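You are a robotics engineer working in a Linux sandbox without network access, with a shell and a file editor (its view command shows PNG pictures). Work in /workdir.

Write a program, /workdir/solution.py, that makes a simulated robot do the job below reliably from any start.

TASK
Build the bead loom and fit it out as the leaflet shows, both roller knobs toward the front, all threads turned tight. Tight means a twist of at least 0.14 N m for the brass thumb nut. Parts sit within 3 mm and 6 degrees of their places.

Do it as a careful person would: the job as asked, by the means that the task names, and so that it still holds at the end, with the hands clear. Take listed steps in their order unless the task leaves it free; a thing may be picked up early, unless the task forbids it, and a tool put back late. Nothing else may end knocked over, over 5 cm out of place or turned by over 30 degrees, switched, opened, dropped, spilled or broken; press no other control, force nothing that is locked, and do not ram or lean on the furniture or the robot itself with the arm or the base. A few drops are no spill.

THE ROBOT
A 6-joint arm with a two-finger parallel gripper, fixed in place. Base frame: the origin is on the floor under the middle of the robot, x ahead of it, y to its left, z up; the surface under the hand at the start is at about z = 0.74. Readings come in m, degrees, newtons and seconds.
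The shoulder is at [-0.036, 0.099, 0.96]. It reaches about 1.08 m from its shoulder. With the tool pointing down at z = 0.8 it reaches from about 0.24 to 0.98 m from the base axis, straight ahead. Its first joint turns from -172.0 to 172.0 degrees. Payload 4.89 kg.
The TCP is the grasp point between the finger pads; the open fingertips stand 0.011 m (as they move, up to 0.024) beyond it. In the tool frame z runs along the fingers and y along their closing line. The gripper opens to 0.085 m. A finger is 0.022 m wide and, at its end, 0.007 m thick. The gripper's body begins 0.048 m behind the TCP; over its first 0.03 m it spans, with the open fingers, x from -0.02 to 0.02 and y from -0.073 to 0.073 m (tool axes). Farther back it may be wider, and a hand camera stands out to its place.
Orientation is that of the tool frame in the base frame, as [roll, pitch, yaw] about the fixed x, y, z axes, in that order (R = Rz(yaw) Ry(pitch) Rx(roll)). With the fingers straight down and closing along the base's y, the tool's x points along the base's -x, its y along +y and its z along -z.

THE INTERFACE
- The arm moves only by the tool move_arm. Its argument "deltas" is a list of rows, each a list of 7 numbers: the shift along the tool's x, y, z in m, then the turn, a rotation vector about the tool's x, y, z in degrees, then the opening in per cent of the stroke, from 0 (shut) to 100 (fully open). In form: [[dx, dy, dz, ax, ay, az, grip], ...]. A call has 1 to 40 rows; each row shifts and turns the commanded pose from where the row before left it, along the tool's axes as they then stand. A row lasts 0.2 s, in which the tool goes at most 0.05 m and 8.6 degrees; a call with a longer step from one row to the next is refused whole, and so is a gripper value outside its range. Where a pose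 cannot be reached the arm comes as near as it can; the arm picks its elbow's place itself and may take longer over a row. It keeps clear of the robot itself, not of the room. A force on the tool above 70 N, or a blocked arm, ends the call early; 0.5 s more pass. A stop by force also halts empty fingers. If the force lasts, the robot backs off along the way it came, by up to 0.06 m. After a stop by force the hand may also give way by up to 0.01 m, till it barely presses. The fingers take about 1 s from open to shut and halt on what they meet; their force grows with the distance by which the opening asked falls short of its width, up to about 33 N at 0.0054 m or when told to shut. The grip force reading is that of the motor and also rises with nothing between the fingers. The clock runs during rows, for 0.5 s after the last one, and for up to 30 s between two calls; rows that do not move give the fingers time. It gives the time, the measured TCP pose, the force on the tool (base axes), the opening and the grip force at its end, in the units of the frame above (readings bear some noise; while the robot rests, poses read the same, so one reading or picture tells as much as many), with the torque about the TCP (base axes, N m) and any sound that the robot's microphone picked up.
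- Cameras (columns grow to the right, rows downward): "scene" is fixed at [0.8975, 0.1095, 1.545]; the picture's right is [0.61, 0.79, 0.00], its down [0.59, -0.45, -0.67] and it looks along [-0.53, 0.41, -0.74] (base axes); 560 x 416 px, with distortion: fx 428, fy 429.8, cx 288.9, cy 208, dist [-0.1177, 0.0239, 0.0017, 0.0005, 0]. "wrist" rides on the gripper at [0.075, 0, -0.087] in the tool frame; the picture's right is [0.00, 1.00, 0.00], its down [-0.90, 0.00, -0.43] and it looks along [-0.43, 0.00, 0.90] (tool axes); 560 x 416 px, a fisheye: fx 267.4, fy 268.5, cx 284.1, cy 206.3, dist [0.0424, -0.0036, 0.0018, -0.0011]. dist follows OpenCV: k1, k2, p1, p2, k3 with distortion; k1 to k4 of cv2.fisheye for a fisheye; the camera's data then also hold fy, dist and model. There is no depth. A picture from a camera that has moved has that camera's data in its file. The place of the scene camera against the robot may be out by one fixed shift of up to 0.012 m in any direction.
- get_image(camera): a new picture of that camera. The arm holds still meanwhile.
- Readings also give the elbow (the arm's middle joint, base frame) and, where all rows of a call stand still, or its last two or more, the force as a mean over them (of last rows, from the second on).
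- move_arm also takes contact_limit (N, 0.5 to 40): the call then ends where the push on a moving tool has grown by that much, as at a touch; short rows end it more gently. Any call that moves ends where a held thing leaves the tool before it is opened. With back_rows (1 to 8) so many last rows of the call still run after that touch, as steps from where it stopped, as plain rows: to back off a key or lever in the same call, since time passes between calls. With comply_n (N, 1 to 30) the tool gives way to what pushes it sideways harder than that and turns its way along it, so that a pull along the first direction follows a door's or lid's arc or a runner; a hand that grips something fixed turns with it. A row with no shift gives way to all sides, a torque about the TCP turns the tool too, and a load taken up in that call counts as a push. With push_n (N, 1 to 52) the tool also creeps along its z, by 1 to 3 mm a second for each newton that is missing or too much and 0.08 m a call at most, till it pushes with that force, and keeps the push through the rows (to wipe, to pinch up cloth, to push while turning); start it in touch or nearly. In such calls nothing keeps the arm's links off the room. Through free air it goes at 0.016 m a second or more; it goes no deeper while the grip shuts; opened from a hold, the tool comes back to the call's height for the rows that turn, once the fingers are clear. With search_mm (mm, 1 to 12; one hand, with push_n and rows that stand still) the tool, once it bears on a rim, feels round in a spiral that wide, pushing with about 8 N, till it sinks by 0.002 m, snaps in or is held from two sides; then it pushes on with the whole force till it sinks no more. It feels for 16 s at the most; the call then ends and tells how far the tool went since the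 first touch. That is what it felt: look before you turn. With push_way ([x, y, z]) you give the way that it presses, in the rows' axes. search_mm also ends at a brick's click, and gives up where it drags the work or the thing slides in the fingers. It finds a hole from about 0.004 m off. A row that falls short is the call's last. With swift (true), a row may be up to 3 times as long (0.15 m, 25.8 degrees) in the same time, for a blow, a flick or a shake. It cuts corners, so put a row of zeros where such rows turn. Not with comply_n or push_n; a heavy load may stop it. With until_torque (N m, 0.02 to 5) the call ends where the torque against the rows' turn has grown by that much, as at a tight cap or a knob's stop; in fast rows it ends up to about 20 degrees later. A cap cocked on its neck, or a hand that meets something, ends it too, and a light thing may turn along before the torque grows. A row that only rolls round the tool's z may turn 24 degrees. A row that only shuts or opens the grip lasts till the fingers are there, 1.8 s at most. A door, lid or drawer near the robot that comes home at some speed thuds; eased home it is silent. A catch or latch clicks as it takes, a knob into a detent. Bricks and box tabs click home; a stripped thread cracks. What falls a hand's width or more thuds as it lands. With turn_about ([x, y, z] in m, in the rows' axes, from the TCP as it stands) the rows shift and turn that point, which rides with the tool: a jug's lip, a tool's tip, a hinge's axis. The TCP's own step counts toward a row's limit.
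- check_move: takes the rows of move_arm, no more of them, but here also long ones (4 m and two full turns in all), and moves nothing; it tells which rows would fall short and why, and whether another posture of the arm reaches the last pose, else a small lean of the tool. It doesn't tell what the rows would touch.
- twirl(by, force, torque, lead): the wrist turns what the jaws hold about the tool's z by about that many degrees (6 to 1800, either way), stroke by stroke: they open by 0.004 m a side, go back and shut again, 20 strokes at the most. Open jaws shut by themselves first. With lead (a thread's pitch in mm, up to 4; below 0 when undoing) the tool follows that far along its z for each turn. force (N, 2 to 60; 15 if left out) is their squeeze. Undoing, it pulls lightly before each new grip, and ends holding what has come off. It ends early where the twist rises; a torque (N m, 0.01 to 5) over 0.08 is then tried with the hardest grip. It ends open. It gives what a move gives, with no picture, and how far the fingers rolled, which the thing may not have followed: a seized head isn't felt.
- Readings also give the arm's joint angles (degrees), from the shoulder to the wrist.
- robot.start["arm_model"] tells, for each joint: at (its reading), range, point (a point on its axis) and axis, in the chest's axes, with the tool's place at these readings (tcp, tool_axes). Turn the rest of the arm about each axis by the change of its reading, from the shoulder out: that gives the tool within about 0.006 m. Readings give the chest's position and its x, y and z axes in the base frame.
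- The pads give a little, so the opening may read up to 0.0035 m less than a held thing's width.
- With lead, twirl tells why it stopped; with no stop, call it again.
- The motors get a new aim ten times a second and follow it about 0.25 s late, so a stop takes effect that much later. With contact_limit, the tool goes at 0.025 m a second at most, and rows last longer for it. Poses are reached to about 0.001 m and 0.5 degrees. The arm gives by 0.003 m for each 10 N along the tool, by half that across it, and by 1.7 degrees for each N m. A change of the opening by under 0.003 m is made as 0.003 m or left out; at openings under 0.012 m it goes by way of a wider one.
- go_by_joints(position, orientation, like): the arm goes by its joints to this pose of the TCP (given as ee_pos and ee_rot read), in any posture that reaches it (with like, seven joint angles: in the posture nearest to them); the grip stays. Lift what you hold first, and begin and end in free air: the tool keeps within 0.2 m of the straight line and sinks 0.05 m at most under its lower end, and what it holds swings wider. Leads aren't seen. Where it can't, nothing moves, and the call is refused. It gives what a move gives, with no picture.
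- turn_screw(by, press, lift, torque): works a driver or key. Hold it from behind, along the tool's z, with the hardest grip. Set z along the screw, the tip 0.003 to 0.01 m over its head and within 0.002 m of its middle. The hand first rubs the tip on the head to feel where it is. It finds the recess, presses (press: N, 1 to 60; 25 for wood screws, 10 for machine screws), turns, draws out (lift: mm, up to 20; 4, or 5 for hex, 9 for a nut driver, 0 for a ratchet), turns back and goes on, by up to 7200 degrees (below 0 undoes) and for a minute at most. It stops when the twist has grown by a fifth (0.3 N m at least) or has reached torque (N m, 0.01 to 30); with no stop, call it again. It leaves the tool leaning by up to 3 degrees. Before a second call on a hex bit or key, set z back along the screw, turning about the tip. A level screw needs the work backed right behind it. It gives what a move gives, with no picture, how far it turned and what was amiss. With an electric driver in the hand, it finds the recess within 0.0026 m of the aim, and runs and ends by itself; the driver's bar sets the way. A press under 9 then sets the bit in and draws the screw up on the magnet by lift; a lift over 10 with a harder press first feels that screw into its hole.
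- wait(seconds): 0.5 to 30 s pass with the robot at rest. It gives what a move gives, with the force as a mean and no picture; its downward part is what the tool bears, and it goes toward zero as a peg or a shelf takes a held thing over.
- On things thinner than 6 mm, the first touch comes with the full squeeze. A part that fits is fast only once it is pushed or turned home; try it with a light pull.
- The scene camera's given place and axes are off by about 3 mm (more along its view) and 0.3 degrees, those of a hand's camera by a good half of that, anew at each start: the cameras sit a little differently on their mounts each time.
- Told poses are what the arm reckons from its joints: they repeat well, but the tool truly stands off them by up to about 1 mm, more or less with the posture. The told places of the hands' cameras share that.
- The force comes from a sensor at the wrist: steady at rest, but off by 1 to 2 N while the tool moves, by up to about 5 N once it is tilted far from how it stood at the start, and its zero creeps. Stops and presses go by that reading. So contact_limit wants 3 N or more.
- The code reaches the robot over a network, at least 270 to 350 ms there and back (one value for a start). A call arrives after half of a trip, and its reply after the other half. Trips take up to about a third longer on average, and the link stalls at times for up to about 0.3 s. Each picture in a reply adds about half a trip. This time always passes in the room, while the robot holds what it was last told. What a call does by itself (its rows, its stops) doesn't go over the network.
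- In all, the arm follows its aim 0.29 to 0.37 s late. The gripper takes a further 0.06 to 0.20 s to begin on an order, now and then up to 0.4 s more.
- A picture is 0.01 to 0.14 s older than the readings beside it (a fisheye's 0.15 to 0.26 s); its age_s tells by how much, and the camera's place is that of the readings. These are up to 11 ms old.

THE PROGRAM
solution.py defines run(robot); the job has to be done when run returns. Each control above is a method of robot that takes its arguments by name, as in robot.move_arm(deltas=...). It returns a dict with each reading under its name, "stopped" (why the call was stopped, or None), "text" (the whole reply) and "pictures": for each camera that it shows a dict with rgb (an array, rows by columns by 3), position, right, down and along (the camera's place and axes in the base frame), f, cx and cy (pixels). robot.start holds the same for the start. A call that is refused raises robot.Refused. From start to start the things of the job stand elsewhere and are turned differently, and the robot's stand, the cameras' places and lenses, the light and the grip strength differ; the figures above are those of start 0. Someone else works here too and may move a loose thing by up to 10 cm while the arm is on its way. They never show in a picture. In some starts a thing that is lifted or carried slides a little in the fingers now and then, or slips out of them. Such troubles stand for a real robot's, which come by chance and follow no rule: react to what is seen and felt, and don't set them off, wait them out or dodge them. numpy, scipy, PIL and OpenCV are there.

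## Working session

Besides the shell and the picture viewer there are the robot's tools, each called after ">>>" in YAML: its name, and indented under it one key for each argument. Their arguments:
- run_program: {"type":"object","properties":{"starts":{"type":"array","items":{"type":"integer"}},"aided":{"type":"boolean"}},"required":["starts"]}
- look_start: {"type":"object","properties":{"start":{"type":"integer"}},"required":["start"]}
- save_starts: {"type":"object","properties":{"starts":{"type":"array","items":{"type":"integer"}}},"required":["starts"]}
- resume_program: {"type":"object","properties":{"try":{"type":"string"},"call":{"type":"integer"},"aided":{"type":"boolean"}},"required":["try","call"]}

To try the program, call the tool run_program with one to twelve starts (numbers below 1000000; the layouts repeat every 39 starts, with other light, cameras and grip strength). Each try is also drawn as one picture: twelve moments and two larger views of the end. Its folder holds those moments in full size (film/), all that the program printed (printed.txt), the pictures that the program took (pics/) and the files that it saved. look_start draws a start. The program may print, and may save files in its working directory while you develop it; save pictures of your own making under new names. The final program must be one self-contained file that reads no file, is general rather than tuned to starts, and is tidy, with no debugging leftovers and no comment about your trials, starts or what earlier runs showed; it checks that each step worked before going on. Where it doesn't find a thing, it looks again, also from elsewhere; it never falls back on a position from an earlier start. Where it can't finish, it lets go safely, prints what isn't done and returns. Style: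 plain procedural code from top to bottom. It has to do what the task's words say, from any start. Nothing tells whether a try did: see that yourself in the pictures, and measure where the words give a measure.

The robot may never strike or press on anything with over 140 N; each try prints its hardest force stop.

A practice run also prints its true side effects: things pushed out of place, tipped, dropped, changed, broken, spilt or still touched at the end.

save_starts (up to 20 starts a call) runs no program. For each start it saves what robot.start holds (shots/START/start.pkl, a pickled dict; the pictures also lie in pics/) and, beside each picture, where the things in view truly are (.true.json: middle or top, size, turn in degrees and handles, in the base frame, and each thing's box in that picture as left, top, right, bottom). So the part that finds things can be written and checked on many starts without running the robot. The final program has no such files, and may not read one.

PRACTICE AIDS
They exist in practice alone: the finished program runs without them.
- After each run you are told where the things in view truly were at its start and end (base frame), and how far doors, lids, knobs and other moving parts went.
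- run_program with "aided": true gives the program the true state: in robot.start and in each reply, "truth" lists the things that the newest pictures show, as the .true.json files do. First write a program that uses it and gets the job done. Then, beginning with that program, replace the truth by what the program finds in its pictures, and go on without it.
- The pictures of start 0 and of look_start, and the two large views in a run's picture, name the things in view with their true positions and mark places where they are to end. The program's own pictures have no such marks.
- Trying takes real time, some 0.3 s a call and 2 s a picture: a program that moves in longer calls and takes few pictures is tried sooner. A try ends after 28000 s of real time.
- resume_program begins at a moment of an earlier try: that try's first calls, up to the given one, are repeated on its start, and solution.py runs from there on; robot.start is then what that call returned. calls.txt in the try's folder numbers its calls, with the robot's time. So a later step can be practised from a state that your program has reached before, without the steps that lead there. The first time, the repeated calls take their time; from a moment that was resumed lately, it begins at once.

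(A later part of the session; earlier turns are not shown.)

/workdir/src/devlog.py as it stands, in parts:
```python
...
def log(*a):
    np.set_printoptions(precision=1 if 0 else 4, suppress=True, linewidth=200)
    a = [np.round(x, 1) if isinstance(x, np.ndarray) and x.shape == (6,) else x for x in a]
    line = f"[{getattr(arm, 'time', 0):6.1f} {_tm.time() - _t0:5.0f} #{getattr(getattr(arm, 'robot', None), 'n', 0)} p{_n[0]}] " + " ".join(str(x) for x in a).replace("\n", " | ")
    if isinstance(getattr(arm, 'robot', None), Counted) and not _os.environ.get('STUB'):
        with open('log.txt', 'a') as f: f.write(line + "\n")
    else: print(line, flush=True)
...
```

```bash
cd /workdir; pkill -f "sleep 60"; awk '{if($2>m)m=$2}END{print "peak MB",m}' mon.txt; for s in 40 41 42 43 45 47 48; do echo "== $s"; grep -e CHECKPOINT runs/020_start$s/log.txt | awk '{printf "%s ", $0}' | sed 's/\[ */[/g' | grep -o '\[[0-9.]* *[0-9]* #' | tr -d '[#' | awk '{printf "%d/%d ", $1,$2}'; echo; tail -1 runs/020_start$s/log.txt | cut -c1-150; grep CHECKPOINT runs/020_start$s/log.txt | tail -1; done
```

```text
peak MB 3033
== 40
147/552 210/742 239/841 276/986 438/1428 474/1546 514/1713 550/1864 605/2247 635/2354 675/2463 703/2567 774/2811 897/4495 936/4641 964/4761 1358/6178 1475/6710 1679/7336 
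[1702.1  7397 #624 p180] FINAL comb 0.69 True
[1679.4  7336 #614 p176] CHECKPOINT 18 rss 448 cpu 239
== 41
136/585 196/768 222/857 253/981 279/1080 309/1208 398/1722 454/2059 565/2454 593/2542 620/2661 761/3082 852/3446 
[1210.2  8524 #499 p111] WALL
[ 852.7  3446 #341 p95] CHECKPOINT 12 rss 450 cpu 121
== 42
124/520 237/852 346/1286 609/2097 671/2316 719/2481 817/3058 853/3200 885/3391 918/3517 953/3659 
[2002.4  8508 #842 p153] WALL
[ 953.9  3659 #378 p80] CHECKPOINT 10 rss 420 cpu 104
== 43
129/524 190/704 233/857 324/1135 358/1231 396/1375 433/1502 549/2201 678/2591 713/2713 746/2816 777/2924 846/3566 
[1048.6  8539 #421 p91] WALL
[ 846.6  3566 #314 p88] CHECKPOINT 12 rss 417 cpu 115
== 45
132/582 192/774 230/917 399/1405 429/1487 467/1600 518/1763 556/1964 591/2130 622/2246 660/2385 691/2509 747/3045 
[ 968.9  8538 #416 p88] WALL
[ 747.6  3045 #294 p85] CHECKPOINT 12 rss 467 cpu 113
== 47
136/591 252/940 278/1054 304/1153 386/1400 416/1500 450/1593 486/1732 
[ 742.3  2342 #308 p110] STOP the cheek could not be put in place
[ 486.4  1732 #190 p62] CHECKPOINT 7 rss 440 cpu 102
== 48
126/515 241/873 280/1029 313/1163 379/1427 467/1666 498/1793 543/2050 581/2230 617/2356 649/2460 691/2659 726/2817 840/4383 869/4481 897/4581 1075/5039 1137/5291 1237/5619 
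[1255.1  5668 #477 p132] FINAL comb 0.73 True
[1237.8  5619 #468 p128] CHECKPOINT 18 rss 428 cpu 151
```

```bash
cd /workdir; cat > lg.sh <<'EOF'
#!/bin/bash
# ./lg.sh run [from call] [to call]
awk -v a=${2:-0} -v b=${3:-99999} '{match($0,/#[0-9]+/); n=substr($0,RSTART+1,RLENGTH-1)+0; if(n>=a&&n<=b) print}' runs/$1*/log.txt | sed -E 's/^\[ *([0-9]+)\.[0-9] +[0-9]+ (#[0-9]+) (p[0-9]+)\]/\1\2\3/; s/ +/ /g; s/\[ /[/g; s/([ [-])0\./\1./g' | cut -c1-${W:-170}
EOF
chmod +x lg.sh; ./lg.sh 020_start48 | grep -v -e turned -e host -e twins
```

```text
14#6p3 bed .74 [.3249 .6147 .76 ]
38#18p9 trays [np.float64(0.52), np.float64(0.43)] raised 2282 1107
64#26p13 mount [.2 -1.4 .8 -3. -2. -.6] [.3249 .6147 .76 ] -.08740423517742736
76#31p15 off aim [-1. -1.1 1.4 -. -3.5 -3.5]
126#57p28 found roller .67 [.5837 .5351 .76 ] 90 .65 [.5268 .5371 .76 ] 90
126#57p28 found bridge .77 [.1538 .4703 .7525] 9 .75 [-.0384 .5613 .754 ] 0
126#57p28 found cheek .84 [-.0738 .6953 .7795] 0 .79 [.0547 .6347 .7796] 0 .72 [.1448 .7148 .7795] 0 .70 [.0741 .7116 .7795] 0
126#57p28 found tin .73 [.5591 .7244 .7602] 21
126#57p28 found red spool .71 [.5752 .6204 .7669] 1
126#57p28 found blue spool .59 [.6236 .6216 .7667] 2
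126#57p28 found needle case .58 [.6247 .6856 .778 ] 0
126#57p28 found nut .70 [.7052 .6178 .7549] 0 .67 [.503 .7291 .7487] 16 .65 [.6746 .4639 .7549] 0 .65 [.6256 .4617 .7549] 0
126#57p28 found comb .73 [.6692 .5891 .7591] 0 .64 [.7228 .4686 .7423] 100
126#57p28 CHECKPOINT 0 rss 428 cpu 79
126#57p28 PLAN False tin [.5591 .7244 .7602] 3.92 .0455 [2.9832 . 11.1334] lean 6 15 [.0369 .4947 .7611]
178#65p32 close tin [.7518 .7515] [-.2203 .1549 .0544] 20
178#65p32 PLAN False tin [.5589 .7246 .7603] 3.88 .0455 [-1.1393 -. 11.2028] lean 5 15 [.0369 .4947 .7611]
188#67p33 pick tin .71 [.1 -.3 -.1 -.4 .1 -8.1]
194#69p33 gap .0451 .0455 [-.5 .5 .4 2.9 -.2 .5]
202#72p34 hold tin [.54 .16 .15 .09 .55 .18 .2 .19 .31 .23 . .24 .4 .26] [-.6 . -.2 -1.7 2.4 .5]
206#73p34 down [-.2 .4 1.1 3.3 -.1 2.1]
210#75p34 PLAN True tin [.0369 .4947 .7611] 3.36 .0455 [-. -. 17.4515] lean 0 0 [.3249 .5897 .7671]
217#77p35 pick tin .62 [-.6 .3 .1 1. -.3 -. ]
223#79p35 gap .0448 .0455 [.4 -. -.2 -4.9 .5 1.8]
229#82p36 hold tin [.64 .38 .22 .18 .19 .17 .21 .66 .66 .38 .23 .21 .34 .26] [-.1 -.1 -.1 -.2 -1.1 -. ]
229#82p36 loom .74 [-.3 . -. .2 .1 .2]
234#84p36 lowered [.6 -.7 4.3 2.2 -3.3 3.1] [.2, .9, 1.2]
237#85p36 lowered [. .2 .3 -1.2 4.7 -5.7] [1.2, .3, 1.6]
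241#88p37 loom .74 [.4 -.1 .2 .1 -.2 .2]
241#88p37 seated tin .58 [-.7 -.3 .3 3. -3.6 . ]
241#88p37 CHECKPOINT 1 rss 428 cpu 91
241#88p37 PLAN True needle case [.6247 .6856 .778 ] 4.35 .0145 [-. -. 29.5734] lean 0 0 [.3711 .6587 .7771]
249#90p38 pick needle case .7 [-.3 .4 -. -.1 -.3 -.1]
255#92p38 gap .0144 .0145 [-.4 -. .1 -5.8 -1.5 4.2]
260#95p39 hold needle case [.58 .58 .33 .33 .42 .34 .26 .6 .49 .49 .36 .6 .49 .49] [-.1 .2 -. -2.2 -1.4 . ]
260#95p39 loom .7 [-.2 -.4 -.1 .4 -.4 -1.4]
265#97p39 lowered [. .3 10.6 .6 -3.7 .7] [.4, 1.1, .1]
267#98p39 lowered [. .7 10.5 -1.8 3.7 .7] [1.9, 1.3, .4]
269#99p39 lowered [-.1 -.2 11. .6 -3.7 -2.8] [1.2, 1.2, 1.2]
271#100p39 lowered [-.1 -.2 11.8 -4.3 -1.2 -1.1] [1.1, 1.9, .9]
276#101p39 lowered [-.2 -.3 -.1 3.1 1.2 2.4] [1.1, 1.1, 1.1]
280#104p40 loom .71 [-. .2 -.1 .3 -.3 .5]
280#104p40 seated needle case .67 [-.1 -.1 .2 -4.8 -10.4 . ]
280#104p40 CHECKPOINT 2 rss 428 cpu 91
280#104p40 PLAN True blue spool [.6236 .6216 .7667] 4.24 .026 [-. . 17.1088] lean 2 0 [.3249 .6585 .778 ]
284#106p41 pick blue spool .54 [.4 . -. -.5 -2. 3.8]
290#108p41 gap .0259 .026 [-.3 -.7 .1 -1.8 5.5 4.8]
295#111p42 hold blue spool [.46 .46 .06 .14 .27 .09 .57 .57 .57 .17 .21 .57 .52 .52] [-.1 -.1 .1 -.5 -2.3 . ]
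295#111p42 loom .63 [.3 .1 -.1 -.1 -.4 -.5]
300#113p42 lowered [.6 -.2 21.8 -.7 -2.7 -1.1] [.9, .5, 1.0]
302#114p42 lowered [-. -.6 22.2 -2.5 2.6 -1.1] [2.0, 1.4, -.5]
304#115p42 lowered [-.8 -.2 23.1 -2.5 2.5 4.2] [1.6, .5, 1.6]
310#116p42 lowered [-.4 .4 .6 1. -6.2 -2.8] [.8, .8, 1.0]
313#119p43 loom .63 [-.5 . . -.2 -.3 3.5]
313#119p43 seated blue spool .67 [.1 -.4 .6 -.1 -51.6 . ]
313#119p43 CHECKPOINT 3 rss 428 cpu 92
313#119p43 PLAN True red spool [.5752 .6204 .7669] 4.24 .026 [-. . 17.1088] lean 1 0 [.2786 .6586 .7779]
317#121p44 pick red spool .67 [.2 .2 . -.4 -1.1 .7]
323#123p44 gap .0256 .026 [-.2 .7 -.5 4.6 5.3 .1]
328#126p45 hold red spool [.4 .4 .07 .13 .24 .1 .56 .56 .56 .18 .2 .56 .51 .55] [.1 . .2 -.7 -2. -. ]
328#126p45 loom .65 [-. -.2 .1 .1 .1 -.2]
336#128p45 lowered [.1 .1 3.1 -.4 2.1 -2.7] [-.2, .1, 1.9]
338#129p45 lowered [. -. 3.1 -.4 2.1 6.1] [.1, .4, 1.3]
341#130p45 lowered [.2 -.2 3.1 1.3 -1.3 .8] [1.1, .4, 1.2]
343#131p45 lowered [-.3 .5 3.1 1.3 -1.4 -4.4] [.7, .5, .8]
345#132p45 lowered [-.4 -.4 3.1 1.3 -1.4 -2.7] [.4, .8, 1.1]
348#133p45 lowered [-.1 -.1 3.1 1.3 .4 4.3] [.7, .3, .5]
350#134p45 lowered [-.5 .4 3.2 1.4 2.1 -.9] [-.5, .7, -.4]
352#135p45 lowered [1. -.6 2.9 -5.6 .4 .9] [1.3, .8, .7]
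355#136p45 lowered [.1 .3 2.9 3. 4. .8] [.4, .8, .4]
357#137p45 lowered [-.4 -.1 2.9 4.8 -3.2 -1. ] [.8, .7, 1.1]
360#138p45 lowered [.6 .1 3. -5.6 2.1 -.9] [.8, .8, 1.2]
362#139p45 lowered [-.6 .7 3.6 -.3 -3.1 .8] [.3, 2.1, -.2]
365#140p45 lowered [.3 -1. 3.8 1.3 -3.1 -.9] [.4, .5, .6]
367#142p46 hold red spool [.24 .34 .34 .11 .19 .3 .58 .58 .22 .21 .57 .58 .54 .55] [-.1 -. 4.1 -1.2 -2.3 -. ]
367#142p46 loom .67 [. -.3 -.2 .2 -.6 .8]
375#144p46 lowered [-. .1 .1 -1.1 3.9 -1.7] [.3, .3, 1.0]
379#147p47 loom .67 [-. .1 -. -.3 -.1 .4]
379#147p47 seated red spool .66 [.1 -.4 .5 -2.5 -51.3 . ]
379#147p47 CHECKPOINT 4 rss 428 cpu 93
379#147p47 PLAN True cheek [.1448 .7148 .7795] 5.52 .018 [-. -. 30.9934] lean 0 0 [.2166 .656 .7862]
383#149p48 pick cheek .66 [.2 -.1 . -.4 -1.4 .8]
388#151p48 gap .0179 .018 [. -.5 .5 .4 1.6 4.9]
397#153p48 stopped: stopped in row 27: the held thing left the tool; the commanded pose is now the measured one [.3, .1, .6]
397#153p48 short: time: 397.4 | ee_pos: [.2164, .6559, .9173] | ee_rot: [-179.9, -.1, .4] | contact_force: [.3, .1, .6] | torque: [-.02, .04, -.01] | finger_gap: .0 | gri
397#153p48 SETBACK the arm did not arrive (stopped in row 27: the held thing left the tool; the commanded pose is now the measured one)
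417#165p52 review loom .66 [-.2 -.2 -.1 -. .2 -.1]
417#165p52 seat cheek [.6 .06 .13 .6 .6 ] [-.4 3. 5.4 4.7 5. -184. ]
435#173p56 PLAN True cheek [.2159 .6589 .7916] 5.51 .018 [-. -. 30.9934] lean 0 0 [.2164 .6558 .7862]
439#175p57 pick cheek .53 [-.1 -. . -.2 -. 6. ]
445#177p57 gap .0179 .018 [-.9 .7 1.1 2. .6 -2.2]
450#180p58 hold cheek [.43 .48 .41 .63 .43 .41 .1 .15 .42 .43 .61 .16 .43 .43] [.5 . 12.4 -2.4 -.8 .3]
450#180p58 loom .64 [-.3 .1 .2 . .3 1.4]
463#183p58 lowered [-.6 .7 -.6 1.8 4.1 -2. ] [.4, 1.0, 1.2]
467#186p59 loom .67 [-.1 -.2 .1 -.3 .3 -2.1]
467#186p59 seated cheek .45 [.2 .1 .6 .4 -4.4 .9]
467#186p59 CHECKPOINT 5 rss 428 cpu 97
467#186p59 PLAN True cheek [.0547 .6347 .7796] 5.52 .018 [-. -. 30.9934] lean 0 0 [.2161 .5719 .7866]
470#188p60 pick cheek .63 [.5 . . .8 1. -4.2]
476#190p60 gap .0179 .018 [-.6 -.3 -.3 -4.9 -6.5 7.2]
481#193p61 hold cheek [.62 .64 .44 .39 .58 .43 .09 .64 .64 .22 .09 .21 .41 .24] [-.4 -.1 .1 5. -3.2 -.1]
481#193p61 loom .63 [.4 -.3 -. -. .1 -1.2]
495#196p61 lowered [-. .5 .2 -2.7 -5.7 1.6] [.5, .9, 1.1]
498#199p62 loom .71 [.3 .2 -.1 . -. 2.4]
498#199p62 seated cheek .47 [-.2 .1 .2 7.1 -6.8 -2.7]
498#199p62 CHECKPOINT 6 rss 428 cpu 97
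498#199p62 PLAN True cheek [-.0738 .6953 .7795] 5.52 .018 [-. -. 30.9934] lean 0 0 [.4327 .6563 .7865]
502#201p63 pick cheek .6 [.3 .1 -. .4 1.5 .6]
508#203p63 gap .0179 .018 [-1.2 -1.2 .1 3. -2.4 4.1]
514#206p64 hold cheek [.61 .4 .39 .35 .56 .42 .1 .61 .61 .28 .14 .18 .37 .4 ] [-.6 -.2 -.1 7.6 -1.2 -2.3]
514#206p64 loom .68 [-1. .3 . .2 .4 -2.3]
520#208p64 lowered [.1 -.5 66.4 4.9 -3. 3.8] [.8, 1.1, -.5]
522#209p64 lowered [.1 .6 63.8 -7.3 .5 3.8] [.8, 1.4, -.1]
524#210p64 lowered [.4 -.4 62.1 3.1 .5 -10.2] [1.8, 1.5, -.8]
527#211p64 lowered [. .8 52.7 4.9 -1.3 .3] [2.9, 1.3, .0]
529#212p64 lowered [-.6 -.4 49.4 -5.6 .6 .3] [3.2, 1.8, -.7]
532#213p64 lowered [-.1 -.7 33. 3.2 4. 5.6] [1.0, .9, -.6]
534#214p64 lowered [.2 . 17. -5.6 -1.2 -4.9] [.8, .0, .1]
539#215p64 lowered [-.1 -.1 .3 3.1 2.2 3.8] [.8, .7, .8]
543#218p65 loom .6 [-.7 -.4 .1 .3 .2 -5.6]
543#218p65 seated cheek .46 [-. .1 .1 -.1 -15.1 12.3]
543#218p65 CHECKPOINT 7 rss 428 cpu 98
543#218p65 PLAN True cheek [.0741 .7116 .7795] 5.52 .018 [-. -. 30.9934] lean 0 0 [.4309 .5713 .7866]
548#219p65 off aim [-1.3 -.1 -1.4 -2.9 -1.5 -1.2]
549#221p66 pick cheek .64 [.1 -. -. .8 .6 -4.5]
555#223p66 gap .0179 .018 [.4 . .8 4.7 .3 3.3]
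560#226p67 hold cheek [.61 .62 .42 .37 .57 .42 .1 .65 .64 .25 .1 .18 .4 .21] [-.3 .1 .1 -4.4 -2.5 .8]
560#226p67 loom .67 [.1 -.4 . -.1 .2 3.2]
572#228p67 lowered [.2 .5 3.3 -.2 -6.2 3.1] [.1, 1.1, .7]
574#229p67 lowered [.7 .4 3.5 1.5 4.2 -3.9] [.1, .5, -.4]
577#230p67 lowered [.6 . -.2 3.3 .8 1.4] [1.1, .7, 1.4]
581#233p68 loom .66 [-.3 .2 .1 -.1 .2 -1.4]
581#233p68 seated cheek .44 [.1 .3 -. -1.3 .4 -2.2]
581#233p68 CHECKPOINT 8 rss 428 cpu 99
581#233p68 PLAN True roller [.5268 .5371 .76 ] 4.09 .024 [13.2314 . -5. ] lean 0 0 [.444 .6133 .8061]
594#236p69 pick roller .57 [-.1 .2 . -2. .1 1.1]
600#238p69 gap .0237 .024 [-.2 -.5 -.1 -2.2 -1.7 -2.4]
604#241p70 hold roller [.52 .47 .19 .22 .37 .36 .23 .53 .53 .28 .41 .49 .27 .29] [-.4 -. .1 -. .8 .6]
604#241p70 loom .66 [.8 .1 -. -. .1 2.4]
613#243p70 lowered [-.2 .5 -. -.5 -.7 -1. ] [.8, .4, 1.3]
617#246p71 loom .65 [. -.1 .1 .2 .5 -1. ]
617#246p71 seated roller .57 [-.1 . -1.9 -22.4 -.1 3.4]
617#246p71 CHECKPOINT 9 rss 428 cpu 100
617#246p71 PLAN True roller [.5837 .5351 .76 ] 4.09 .024 [13.2314 . -5. ] lean 0 0 [.2028 .6141 .8063]
624#248p72 pick roller .57 [.4 -.4 -. .2 -. 4.3]
630#250p72 gap .0237 .024 [-.5 -.8 .4 -3.9 -3.4 -5.2]
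636#253p73 hold roller [.47 .48 .22 .21 .22 .19 .23 .49 .49 .24 .28 .3 .5 .31] [-.5 -.1 .2 -.1 .4 -1.1]
636#253p73 loom .72 [-.5 -.6 -.1 .1 .2 5.6]
645#255p73 lowered [-.1 .3 -.1 -1.9 2.3 .5] [1.4, .2, 1.2]
649#258p74 loom .67 [.3 -.4 -.1 -.3 . .3]
649#258p74 seated roller .53 [.2 . .2 1.8 . -4.1]
649#258p74 CHECKPOINT 10 rss 428 cpu 101
649#258p74 PLAN True bridge [-.0384 .5613 .754 ] 3.97 .02 [-16.5 . 21.4236] lean 0 0 [.4321 .6132 .8239]
657#260p75 pick bridge .69 [-.1 -.3 .2 -.7 .5 -1.4]
662#262p75 gap .02 .02 [-.1 -.5 -.2 -.8 -3.7 -2.2]
670#265p76 hold bridge [.62 .63 .46 .31 .3 .37 .52 .52 .63 .48 .51 .63 .51 .46] [.4 -.1 .2 -.1 -.5 2.5]
670#265p76 loom .67 [-.3 .3 -.1 -.3 .2 -4.7]
675#267p76 lowered [-.2 .2 22.7 1. .3 -3.4] [.4, 1.5, .3]
677#268p76 lowered [-.1 .2 22. 2.8 -6.6 3.6] [.8, .1, .6]
680#269p76 lowered [.1 .1 22.7 1. -3.1 -1.7] [1.9, 2.4, -.6]
682#270p76 lowered [-.5 -.2 23.8 -.7 3.8 -1.7] [1.3, .9, .5]
687#271p76 lowered [.3 . .7 -4.2 2.1 1.8] [.8, .3, 1.3]
691#274p77 loom .63 [-.1 .2 -. -.1 .2 -2.5]
691#274p77 seated bridge .64 [.3 . -.1 5.7 -1.2 5.2]
691#274p77 CHECKPOINT 11 rss 428 cpu 102
691#274p77 PLAN True bridge [.1538 .4703 .7525] 3.53 .02 [-16.5 . 21.4236] lean 9 0 [.2147 .6137 .8241]
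696#276p78 pick bridge .72 [.2 .2 -.1 .2 .1 -2.8]
703#278p78 gap .02 .02 [-.3 -1.7 -. -2.9 -1.4 2.2]
714#281p79 hold bridge [.57 .58 .28 .28 .34 .3 .47 .47 .59 .29 .47 .58 .55 .51] [-.2 -.1 -.2 2.8 3.8 1. ]
714#281p79 loom .67 [.9 .2 .3 -.1 -.4 -4. ]
722#283p79 lowered [.1 -1.1 -.4 -.1 -.4 1.2] [.1, .2, 1.2]
726#286p80 loom .68 [-.2 .1 .1 .4 -.3 2.7]
726#286p80 seated bridge .63 [.2 -.7 .1 11.9 -9.6 -3.3]
726#286p80 CHECKPOINT 12 rss 428 cpu 103
726#286p80 PLAN True nut [.7052 .6178 .7549] 3.11 .022 [-. -. 20.8364] lean 0 0 [.2321 .6561 .8374]
734#288p81 pick nut .6 [.1 .5 . -. -.2 -. ]
740#290p81 gap .0216 .022 [-.1 .1 .4 .1 -3.5 1. ]
746#293p82 hold nut [.57 .57 .23 .24 .22 .19 .57 .58 .57 .58 .32 .26 .6 .58] [-.1 -. -. .1 -.2 -. ]
746#293p82 loom .72 [-.4 -.2 . -.2 .2 2.2]
752#295p82 lowered [-.1 -.1 -.5 -6.2 .9 -1. ] [.1, .5, .6]
756#298p83 loom .75 [-.2 -.4 -. -. -. 3.4]
756#298p83 seated nut .58 [. -.2 -.3 6.9 -1.6 -. ]
840#319p84 loom .74 [-.2 .1 . . . -.9]
840#319p84 seated nut .62 [.1 -.3 . 6.2 -8.7 . ]
840#319p84 CHECKPOINT 13 rss 428 cpu 106
840#319p84 PLAN True nut [.6746 .4639 .7549] 3.1 .022 [. -. 20.8364] lean 0 0 [.2311 .5712 .8375]
847#320p84 off aim [-.9 -2.8 -2.8 -.3 5.4 -6. ]
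848#322p85 pick nut .62 [.2 -.3 -. -.2 . -. ]
854#324p85 gap .0216 .022 [-.2 .3 .3 -4.4 -5.5 2.8]
860#327p86 hold nut [.6 .6 .23 .29 .23 .23 .61 .62 .62 .6 .34 .34 .61 .57] [.1 -. . . -.3 . ]
860#327p86 loom .69 [.2 -.3 .1 -.1 -.2 .4]
866#329p86 lowered [-.1 -.2 -.9 -6.7 -3.9 3.1] [.5, .8, .6]
869#332p87 loom .73 [-.3 -.4 .1 . -.6 -.6]
869#332p87 seated nut .64 [-. .3 -.2 -7.3 -3.8 . ]
869#332p87 CHECKPOINT 14 rss 428 cpu 108
869#332p87 PLAN True nut [.6256 .4617 .7549] 3.1 .022 [-. -. 20.8364] lean 0 0 [.415 .6544 .8374]
876#334p88 pick nut .64 [.1 -.1 . -. -.2 . ]
882#336p88 gap .0211 .022 [-.6 .1 -.6 4.8 5.8 -1.2]
887#339p89 hold nut [.52 .09 .24 .23 .09 .24 .54 .55 .55 .55 .32 .25 .21 .55] [-.4 -.1 -.2 -.1 -.3 . ]
887#339p89 loom .65 [.3 .2 -.1 -.1 .2 1.6]
893#341p89 lowered [-.1 .2 -.3 7.2 -.2 -5. ] [1.5, 1.8, .5]
897#344p90 loom .65 [-.4 .1 -. -. .1 1.6]
897#344p90 seated nut .62 [-.1 -.2 -.2 2.3 3.5 -. ]
897#344p90 CHECKPOINT 15 rss 428 cpu 110
897#344p90 PLAN False nut [.503 .7291 .7487] 3.31 .022 [.5837 -. 19.6334] lean 1 15 [.0949 .6727 .755 ]
921#352p94 close nut [.6597 .6652] [-.2099 .0801 .8455] 17
921#352p94 PLAN False nut [.5028 .7292 .7495] 3.31 .022 [.5837 -. 19.6334] lean 2 15 [.0949 .6727 .755 ]
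932#354p95 pick nut .63 [.5 -.3 -. -.1 .1 -5.1]
938#356p95 gap .0216 .022 [-.7 -.4 1.2 2. -.3 8.9]
942#358p95 stopped: stopped in row 8: the held thing left the tool; the commanded pose is now the measured one [.5, .0, .3]
942#358p95 short: time: 942.9 | ee_pos: [.3849, .7441, .854] | ee_rot: [175.2, .5, -63.0] | contact_force: [.5, .0, .3] | torque: [.02, .08, .0] | finger_gap: .0 | grip_f
942#358p95 SETBACK the arm did not arrive (stopped in row 8: the held thing left the tool; the commanded pose is now the measured one)
967#370p98 off aim [-1.4 .5 1.2 -2.4 .6 .3]
968#372p99 review loom .67 [-.5 -.3 -.1 .1 -. -1.1]
968#372p99 seat nut [. . .] [-.6 -2.8 14.4 61.8 -85.3 1225.9]
995#381p103 found nut .52 [.4193 .7016 .745 ] 7
995#381p103 PLAN False nut [.4193 .7016 .745 ] 1.49 .022 [-. -. 24.3364] lean 7 0 [.0944 .6724 .755 ]
1014#384p104 off aim [.8 -1.9 1.1 1.7 -. -7. ]
1029#390p107 close nut [.5534 .5569] [-.5075 .0113 -.9361] 0
1029#390p107 PLAN True nut [.4188 .7016 .7441] 2.07 .022 [-. -. 22.8364] lean 0 0 [.4145 .5707 .8372]
1046#393p108 pick nut .45 [.1 -.3 . -.2 . . ]
1052#395p108 gap .0216 .022 [.5 .4 .5 -3.2 -.2 -3.6]
1063#397p108 off aim [-1.5 .7 .9 -.3 -4.2 -7.2]
1064#399p109 hold nut [.41 .42 .19 .22 .29 .16 .42 .42 .42 .42 .3 .3 .25 .26] [.4 -. .2 -.1 -.3 . ]
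1064#399p109 loom .72 [.2 .2 -. -.1 -. -1.2]
1070#401p109 lowered [.5 .9 -5.4 .1 -4.1 1. ] [.1, .1, -.4]
1075#404p110 loom .67 [.5 .1 . .1 .2 .9]
1075#404p110 seated nut .38 [.2 -.2 -1.3 3.8 13. -.1]
1075#404p110 CHECKPOINT 16 rss 428 cpu 140
1075#404p110 PLAN True comb [.6692 .5891 .7591] 4.95 .006 [-. . 24.0456] lean 0 0 [.4152 .613 .8342]
1096#411p113 off aim [.3 .1 -2.1 3.5 1.8 3.5]
1097#413p114 close comb [.752 .752] [-.1502 .1434 .1365] 0
1097#413p114 PLAN True comb [.6691 .5892 .7592] 4.95 .006 [-. . 24.0456] lean 0 0 [.4152 .613 .8342]
1113#416p115 pick comb .73 [.1 -.2 . . -.2 -5.7]
1119#418p115 gap .0061 .006 [. -.1 .3 .7 2.9 -. ]
1124#421p116 hold comb [.48 .48 .43 .45 .4 .52 .52 .52 .51 .45 .21 .55 .47 .37] [.1 . . -1.5 .1 .2]
1124#421p116 loom .6 [-.6 -.3 -.1 . -.5 2.4]
1129#423p116 lowered [.3 .4 6.3 -1.5 3.4 -.6] [-.1, .2, .5]
1132#424p116 lowered [. .2 . 2.1 -3.6 -.6] [.3, .2, 1.1]
1137#427p117 loom .63 [.3 .4 .2 -.2 -.2 .1]
1137#427p117 seated comb .76 [-.4 .2 1.1 -8. -17.8 1.4]
1137#427p117 CHECKPOINT 17 rss 428 cpu 144
1137#427p117 PLAN False comb [.7228 .4686 .7423] 1.67 .048 [21.6667 -. 2.4766] lean 5 15 [.1069 .4929 .751 ]
1154#434p120 off aim [-.2 -.2 -2.5 -7.6 4.4 . ]
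1155#436p121 close comb [.6884 .6884] [1.6117 -.1686 .7035] 90
1155#436p121 PLAN False comb [.7244 .4685 .743 ] 3.51 .048 [18.5426 -. 4. ] lean 0 0 [.1069 .4929 .751 ]
1163#438p122 pick comb .78 [.1 .4 -.1 . -.5 .1]
1169#440p122 gap .048 .048 [.4 -.1 1. 2.3 -4.4 -6.9]
1177#443p123 hold comb [.71 .71 .31 .33 .5 .32 .5 .57 .51 .53 .52 .71 .51 .49] [-. -. .1 .3 .7 -.3]
1181#444p123 down [.4 .8 -. 6.6 -.1 -3.2]
1185#446p123 PLAN False comb [.1069 .4929 .751 ] .29 .048 [21.3395 -. 12.3204] lean 30 60 [.1069 .4929 .7591]
1189#448p124 pick comb .78 [.5 .9 .1 -.2 .3 -5.2]
1195#450p124 gap .048 .048 [-.2 .5 .3 -.5 -5.1 -.9]
1202#453p125 hold comb [.67 .69 .34 .29 .35 .22 .51 .7 .7 .7 .51 .49 .69 .69] [-.2 . -.1 -.1 2.4 . ]
1206#454p125 down [-.5 .6 -.3 -5.9 -2.7 -2.3]
1210#456p125 PLAN True comb [.1069 .4929 .7591] 4.95 .006 [-. . 24.0456] lean 0 0 [.2309 .6127 .8343]
1215#458p126 pick comb .78 [.1 .1 . -.1 .1 -10.1]
1221#460p126 gap .0061 .006 [.2 .1 .1 5.5 -1. 6.6]
1227#463p127 hold comb [.56 .55 .47 .52 .39 .52 .57 .58 .57 .5 .18 .56 .53 .49] [. . . -1.3 -.4 .2]
1227#463p127 loom .7 [-.6 -1. -.4 -.1 .5 1.6]
1234#465p127 lowered [.5 .6 .1 5.3 2.3 3.6] [-.7, .5, .4]
1237#468p128 loom .68 [1.2 .4 -.1 -. .1 -.7]
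1237#468p128 seated comb .74 [-.7 -.5 .6 6.9 -6.1 -.6]
1237#468p128 CHECKPOINT 18 rss 428 cpu 151
1244#471p129 off aim [-.7 -1.5 .7 .9 -2.3 -.5]
1255#477p132 review loom .72 [-.7 .1 -.1 .1 . -3.3]
1255#477p132 seat tin [.68 .68 .68] [-.6 .5 .7 33. -25.3 1752.5]
1255#477p132 FINAL tin .68 True
1255#477p132 seat needle case [.51 .51 .51] [.5 -.1 .1 3.4 -16.1 250.7]
1255#477p132 FINAL needle case .51 True
1255#477p132 seat blue spool [.69 .21 .69] [-.1 . 1.2 21.6 -29.1 1191.8]
1255#477p132 FINAL blue spool .69 True
1255#477p132 seat red spool [.7 .26 .71] [-.3 -. 1.2 14.5 -10. 1751.7]
1255#477p132 FINAL red spool .71 True
1255#477p132 seat cheek [.41 .03 .01 .41 .4 ] [-.1 .3 .8 -4.5 3.4 -1.9]
1255#477p132 FINAL cheek .41 True
1255#477p132 seat cheek [.38 .03 .02 .41 .41] [-.2 -.2 .8 -5.3 4.3 14.7]
1255#477p132 FINAL cheek .41 True
1255#477p132 seat cheek [.56 .03 .04 .56 .56] [-.2 .4 . -14. 24.7 20.9]
1255#477p132 FINAL cheek .56 True
1255#477p132 seat cheek [.52 .07 .02 .51 .5 ] [.2 -.5 2.3 -17.8 11.3 -15. ]
1255#477p132 FINAL cheek .52 True
1255#477p132 seat roller [.6 .06 .61 .61] [.7 .9 -.3 2.3 -.8 .5]
1255#477p132 FINAL roller .61 True
1255#477p132 seat roller [.66 .1 .65 .67] [.1 -.4 .1 8. -.8 -4.3]
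1255#477p132 FINAL roller .67 True
1255#477p132 seat bridge [.56 .05 .56] [.2 -.1 .4 6.7 -2.5 . ]
1255#477p132 FINAL bridge .56 True
1255#477p132 seat bridge [.57 .04 .57] [.6 -. .6 -9. -.1 -1.6]
1255#477p132 FINAL bridge .57 True
1255#477p132 seat nut [.65 .65 .64] [.5 . 1. -.3 -65.3 -53.7]
1255#477p132 FINAL nut .65 True
1255#477p132 seat nut [.59 .6 .6 ] [.6 .1 7. -10.9 -44.6 -541.1]
1255#477p132 FINAL nut .6 False
1255#477p132 seat nut [.69 .69 .69] [-.4 -.1 7.4 109.5 -24.2 2668.5]
1255#477p132 FINAL nut .69 False
1255#477p132 seat nut [.59 .41 .59] [. .2 -3.3 -40.6 -51.8 -1377.4]
1255#477p132 FINAL nut .59 False
1255#477p132 seat comb [.61 .46 .46] [-.2 .6 .8 17.1 -14.6 8.5]
1255#477p132 FINAL comb .61 True
1255#477p132 seat comb [.73 .73 .73] [-.4 -.9 .7 15. 50.7 4.2]
1255#477p132 FINAL comb .73 True
```

```bash
cd /workdir; for s in 41 43 45; do echo "== $s"; awk '/CHECKPOINT 12/{f=1} f' runs/020_start$s/log.txt | grep -v -e twins -e "off aim" | sed -E 's/ +/ /g; s/([ [-])0\./\1./g' | cut -c1-130 | awk 'NR<=16 || NR%6==0' | head -40; done
```

```text
== 41
[ 852.7 3446 #341 p95] CHECKPOINT 12 rss 450 cpu 121
[ 852.7 3448 #341 p95] PLAN True nut [.7564 .2621 .755 ] 3.1 .022 [ . -. 20.8364] lean 0 0 [.3201 .4586 .8373]
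[ 864.4 3478 #344 p96] pick nut .65 [ .9 -.2 . -.1 .1 . ]
[ 869.7 3492 #346 p96] gap .0215 .022 [ .1 .1 .8 3.7 -.7 -1.9]
[ 879.5 3536 #349 p97] hold nut [.59 .09 .32 .32 .15 .23 .58 .6 .59 .58 .3 .29 .24 .58] [-.4 -.2 -.3 -.3 -.1 . ]
[ 879.5 3536 #349 p97] loom .59 [-.8 1.4 .1 -.1 . 2.5]
[ 884.0 3572 #351 p97] lowered [-.3 1. 6.1 6.6 -.1 -.4] [.5, -.1, .1]
[ 886.3 3622 #352 p97] lowered [ . -.8 5.2 -5.4 -3.9 -2.2] [-.1, -.5, -.2]
[ 888.2 3655 #353 p97] lowered [. .7 6. . 2.9 3.1] [.7, -.5, -.4]
[ 890.7 3703 #354 p97] lowered [-. -.3 4.9 5.5 -1.5 -2.2] [.7, -.5, -.6]
[ 892.5 3739 #355 p97] lowered [-.1 .6 5.8 -5.4 -3.9 -.4] [.5, -.2, -.2]
[ 895.0 3789 #356 p97] lowered [ .6 -.6 5.1 -1.3 4. -5.6] [.7, -.8, -.4]
[ 897.1 3833 #357 p97] lowered [-.7 .6 5.9 5.5 -1.6 8.3] [.4, .2, -.4]
[ 899.4 3875 #358 p97] lowered [ .6 -.6 5.8 .1 2.9 -.4] [.6, -.2, -.1]
[ 901.9 3910 #359 p97] lowered [ .2 .3 5. -5.3 -4. -5.6] [.7, -.4, -.4]
[ 904.3 3936 #360 p97] lowered [ . .3 5.8 -1. 1.6 1.3] [.5, -.3, .1]
[ 909.4 4002 #362 p97] lowered [-.1 -.3 4.2 4.5 -2.7 -2.1] [.3, -.7, -.2]
[ 922.1 4119 #369 p98] lowered [ .5 .5 5.4 .5 .3 -1.6] [.9, .2, -.4]
[ 935.8 4369 #375 p98] lowered [ .3 -.6 4.5 -.6 -1.1 1.9] [.9, -.8, -.4]
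[ 946.9 4526 #381 p99] loom .59 [-.1 .4 . -.1 .1 3.9]
[ 962.9 4754 #388 p99] lowered [ .4 -.6 4.5 .9 -2.5 -.2] [.4, -.5, -.7]
[ 976.9 4990 #394 p99] lowered [-.3 -.3 3.9 1.2 -4.9 -2. ] [.1, -.7, -.6]
[1013.1 5128 #414 p104] seat nut [. . .] [ 2.2 .8 17.1 -86.6 -95.1 -1696.7]
[1051.4 5249 #431 p110] lowered [-.6 .2 5.1 2. -.6 2.6] [.7, -.5, -.2]
[1065.5 5511 #437 p110] lowered [-.1 -.5 4.2 -2.7 -3.5 2.6] [.5, -.5, -.3]
[1081.6 5747 #445 p111] loom .69 [ .2 .1 .2 -.3 . -4.3]
[1144.8 6853 #457 p111] turned 1649 .0 [.15, .21, .01] [-2.6, .4, 4.3]
[1168.3 7287 #465 p111] turned 2182 .14 [.16, .05, .16] [3.0, -.5, 6.6]
[1175.1 7431 #471 p111] turned 2212 .08 [.13, .13, -.03] [1.8, .4, -.4]
[1181.9 7560 #477 p111] turned 2236 .17 [.1, .11, .19] [.2, -1.5, 4.6]
[1188.6 7855 #483 p111] turned 2260 .18 [.08, .08, .2] [.1, -1.6, 5.0]
[1195.4 8148 #489 p111] turned 2284 .12 [.09, .17, .14] [.5, -1.0, 4.5]
[1202.3 8410 #495 p111] turned 2308 .16 [.11, .1, .18] [.3, -1.2, 4.4]
== 43
[ 846.6 3566 #314 p88] CHECKPOINT 12 rss 417 cpu 115
[ 846.6 3567 #314 p88] PLAN True nut [.6948 .4827 .7549] 3.1 .022 [-. -. 20.8364] lean 0 0 [.3541 .5245 .8372]
[ 852.5 3584 #316 p89] pick nut .64 [-.1 -.1 . .2 -.1 . ]
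[ 857.8 3598 #318 p89] gap .0213 .022 [-.7 -.1 -.8 -4.4 3.4 2.5]
[ 863.1 3626 #321 p90] hold nut [.53 .53 .27 .27 .1 .21 .56 .57 .55 .56 .36 .3 .57 .55] [-.3 -.1 -.2 -.1 -.4 . ]
[ 863.1 3626 #321 p90] loom .75 [ .5 .4 -.2 .1 .2 .1]
[ 868.5 3672 #323 p90] lowered [-.6 -.5 2. -6.1 -2.3 6.9] [.7, -.3, -.4]
[ 872.5 3699 #326 p91] loom .74 [-.4 -.2 -.1 . . .3]
[ 872.5 3699 #326 p91] seated nut .63 [ -. -.4 -.2 5.3 -12.3 . ]
[ 886.6 3845 #330 p91] turned 330 .0 [.02, .06, .03] [.4, -4.4, 5.4]
[ 899.7 4036 #332 p91] turned 660 .0 [.11, .01, .04] [.6, -4.3, 5.3]
[ 910.5 4246 #334 p91] turned 989 .0 [-.08, -.03, .03] [.2, -3.2, 4.6]
[ 921.3 4405 #336 p91] turned 1318 .0 [-.07, .0, .03] [.6, -2.7, 2.4]
[ 932.4 4606 #338 p91] turned 1648 .0 [-.01, -.01, .03] [1.4, -3.8, 4.8]
[ 944.0 4834 #340 p91] turned 1977 .0 [.01, -.05, .03] [1.9, -7.0, 5.0]
[ 953.3 4984 #342 p91] turned 2159 .08 [.02, .08, -.06] [.6, -.2, -.5]
[ 955.6 5029 #344 p91] turned 2167 .08 [-.06, .02, .1] [-.7, -.6, 3.6]
[ 962.5 5190 #350 p91] turned 2192 .08 [-.09, -.01, .1] [.5, -3.7, 5.4]
[ 969.7 5484 #356 p91] turned 2232 .1 [-.02, .02, .12] [.4, -3.6, 4.0]
[ 976.6 5815 #362 p91] turned 2256 .07 [-.06, .08, .09] [-3.1, -4.2, 5.8]
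[ 983.6 6102 #368 p91] turned 2280 .08 [.19, .12, -.13] [1.0, -1.0, -.5]
[ 990.6 6424 #374 p91] turned 2305 .07 [-.13, .11, .09] [-3.0, -2.1, 5.5]
[1003.1 6644 #381 p91] turned 2335 .09 [-.02, .01, .12] [.0, .1, 2.6]
[1010.1 6952 #387 p91] turned 2359 .12 [.04, .04, .15] [.4, -1.7, 5.1]
[1017.1 7270 #393 p91] turned 2392 .09 [.05, .09, .12] [-.1, -2.4, 4.4]
[1024.1 7588 #399 p91] turned 2416 .09 [-.02, .07, .12] [-.9, -.5, 4.3]
[1031.0 7845 #405 p91] turned 2441 .1 [-.12, .03, .13] [-.5, -.6, 4.9]
[1038.0 8120 #411 p91] turned 2465 .05 [.02, .11, .08] [-2.6, -3.0, 5.7]
[1045.1 8382 #417 p91] turned 2495 .1 [.03, -.02, .13] [.3, -1.0, 4.0]
== 45
[ 747.6 3045 #294 p85] CHECKPOINT 12 rss 467 cpu 113
[ 747.6 3045 #294 p85] PLAN True nut [.7855 .3279 .7549] 3.11 .022 [-. -. 20.8364] lean 0 0 [.4294 .5623 .8372]
[ 754.1 3062 #296 p86] pick nut .65 [ 1.6 .9 . .1 -.1 -. ]
[ 759.3 3075 #298 p86] gap .0211 .022 [ .8 1.6 -.2 -.4 .2 4.8]
[ 767.5 3113 #301 p87] hold nut [.53 .53 .11 .25 .18 .13 .58 .59 .59 .59 .36 .3 .59 .55] [-.1 .2 -. -.2 .4 .1]
[ 767.5 3113 #301 p87] loom .6 [-.3 1.1 -. . .1 4.3]
[ 772.3 3145 #303 p87] lowered [ .5 -.2 4.7 1.4 .3 .3] [.2, -.4, .7]
[ 774.5 3184 #304 p87] lowered [-.3 . 5. 1.4 .3 .3] [.4, -.5, .8]
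[ 777.0 3238 #305 p87] lowered [ .2 -.5 4.5 -4.8 5.1 5.5] [.5, -.4, .5]
[ 779.3 3286 #306 p87] lowered [-.4 -.1 4.3 2.1 -1.3 -1.5] [.5, -.4, .0]
[ 781.4 3334 #307 p87] lowered [-. .8 5.3 2.1 -1.3 .3] [.2, -.6, .9]
[ 784.6 3395 #308 p87] lowered [ .3 -.5 -.7 2.2 -1.3 -3.2] [.4, -.4, .5]
[ 788.1 3421 #311 p88] loom .68 [-.1 .3 -. .2 . .9]
[ 788.1 3421 #311 p88] seated nut .62 [ .1 -.4 .9 4.8 -8.4 . ]
[ 802.5 3587 #315 p88] turned 330 .0 [-.1, .12, .03] [-1.6, -3.8, 3.3]
[ 814.0 3833 #317 p88] turned 660 .0 [.03, .1, .01] [.4, -1.8, 5.0]
[ 833.9 4150 #321 p88] turned 1320 .0 [.04, .04, .02] [.1, -.3, 2.8]
[ 866.5 4662 #330 p88] turned 2177 .11 [-.05, .08, .12] [.6, -.4, 4.2]
[ 873.4 4926 #336 p88] turned 2207 .07 [-.11, .05, .08] [.4, -.5, 4.2]
[ 880.2 5216 #342 p88] turned 2232 .11 [.0, .17, .12] [-.2, -1.4, 4.9]
[ 887.1 5528 #348 p88] turned 2257 .08 [-.02, .1, -.13] [-.1, .2, .4]
[ 893.9 5794 #354 p88] turned 2282 .07 [.01, .14, .08] [-2.1, -1.7, 3.6]
[ 900.7 6088 #360 p88] turned 2307 .05 [.03, .17, .06] [-1.2, 1.2, 5.6]
[ 913.2 6287 #367 p88] turned 2342 .04 [-.03, .05, .04] [.3, -.4, 5.0]
[ 920.2 6447 #373 p88] turned 2371 .08 [-.04, .12, -.12] [1.0, 1.0, 1.1]
[ 927.1 6765 #379 p88] turned 2395 .13 [-.06, .16, .13] [.2, -.8, 5.8]
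[ 934.1 7077 #385 p88] turned 2431 .13 [-.05, .11, .13] [.2, -.7, 5.0]
[ 941.2 7405 #391 p88] turned 2455 .09 [-.09, .15, .09] [-1.8, -2.8, 6.6]
[ 948.0 7700 #397 p88] turned 2480 .12 [.03, .13, .12] [.6, -.4, 5.7]
[ 954.9 7962 #403 p88] turned 2513 .06 [-.05, .18, .06] [.3, -.2, 5.7]
[ 961.9 8257 #409 p88] turned 2547 .12 [-.13, .02, .12] [3.8, .3, 5.2]
[ 968.9 8538 #415 p88] turned 2579 .11 [-.05, .14, .11] [.7, -1.0, 5.2]
```

```bash
cd /workdir && ls && wc -l src/* && cat mk.sh lg.sh ed.py
```

```text
__pycache__
base.py
dev.py
e1.py
e2.py
e3.py
e4.py
ed.py
fit0.pkl
geo_meas.py
lg.sh
meas.py
mk.sh
mon.txt
o1.txt
o2.txt
p1.py
p2.py
p3.py
p4.py
p5.py
p6.py
p7.py
p8.py
p9.py
pics
runs
sheet.py
shots
so
solution.py
solution_014.py
src
start0
stub.py
stuball.sh
t1.py
t10.py
t11.py
t12.py
t13.py
t14.py
t15.py
t16.py
t17.py
t18.py
t19.py
t2.py
t20.py
t21.py
t22.py
t23.py
t24.py
t25.py
t26.py
t3.py
t30.py
t31.py
t4.py
t5.py
t6.py
t7.py
t8.py
t9.py
texcal.pkl
tr.py
u.py
v
    1 src/ORDER
  463 src/cam.py
   63 src/devlog.py
  235 src/geo.py
  154 src/grip.py
  406 src/job.py
   66 src/kin.py
   75 src/kit.py
  161 src/look.py
  182 src/mot.py
   45 src/mot0.py
   82 src/plan.py
  144 src/track.py
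 2077 total
#!/bin/bash
# ./mk.sh [run call]
cd /workdir; for f in $(cat src/ORDER) devlog; do cat src/$f.py; done > solution.py; [ -n "$2" ] && echo "RESUME = ('$1', $2)" >> solution.py; python3 -m py_compile solution.py
#!/bin/bash
# ./lg.sh run [from call] [to call]
awk -v a=${2:-0} -v b=${3:-99999} '{match($0,/#[0-9]+/); n=substr($0,RSTART+1,RLENGTH-1)+0; if(n>=a&&n<=b) print}' runs/$1*/log.txt | sed -E 's/^\[ *([0-9]+)\.[0-9] +[0-9]+ (#[0-9]+) (p[0-9]+)\]/\1\2\3/; s/ +/ /g; s/\[ /[/g; s/([ [-])0\./\1./g' | cut -c1-${W:-170}
def sub(f,a,b,n=1):
    s=open(f'/workdir/src/{f}.py').read();assert s.count(a)>=1,(f,a);assert n==0 or s.count(a)==n,(f,a,s.count(a));open(f'/workdir/src/{f}.py','w').write(s.replace(a,b))
def fn(f,name,new):
    """replace a top-level function"""
    import re
    s=open(f'/workdir/src/{f}.py').read();i=s.index(f'def {name}(');m=re.search(r'\n\n\n(?=\S)',s[i:]);j=i+m.start() if m else len(s.rstrip('\n'))
    open(f'/workdir/src/{f}.py','w').write(s[:i]+new.strip('\n')+s[j:] if new.strip() else s[:i].rstrip('\n')+s[j:])
```

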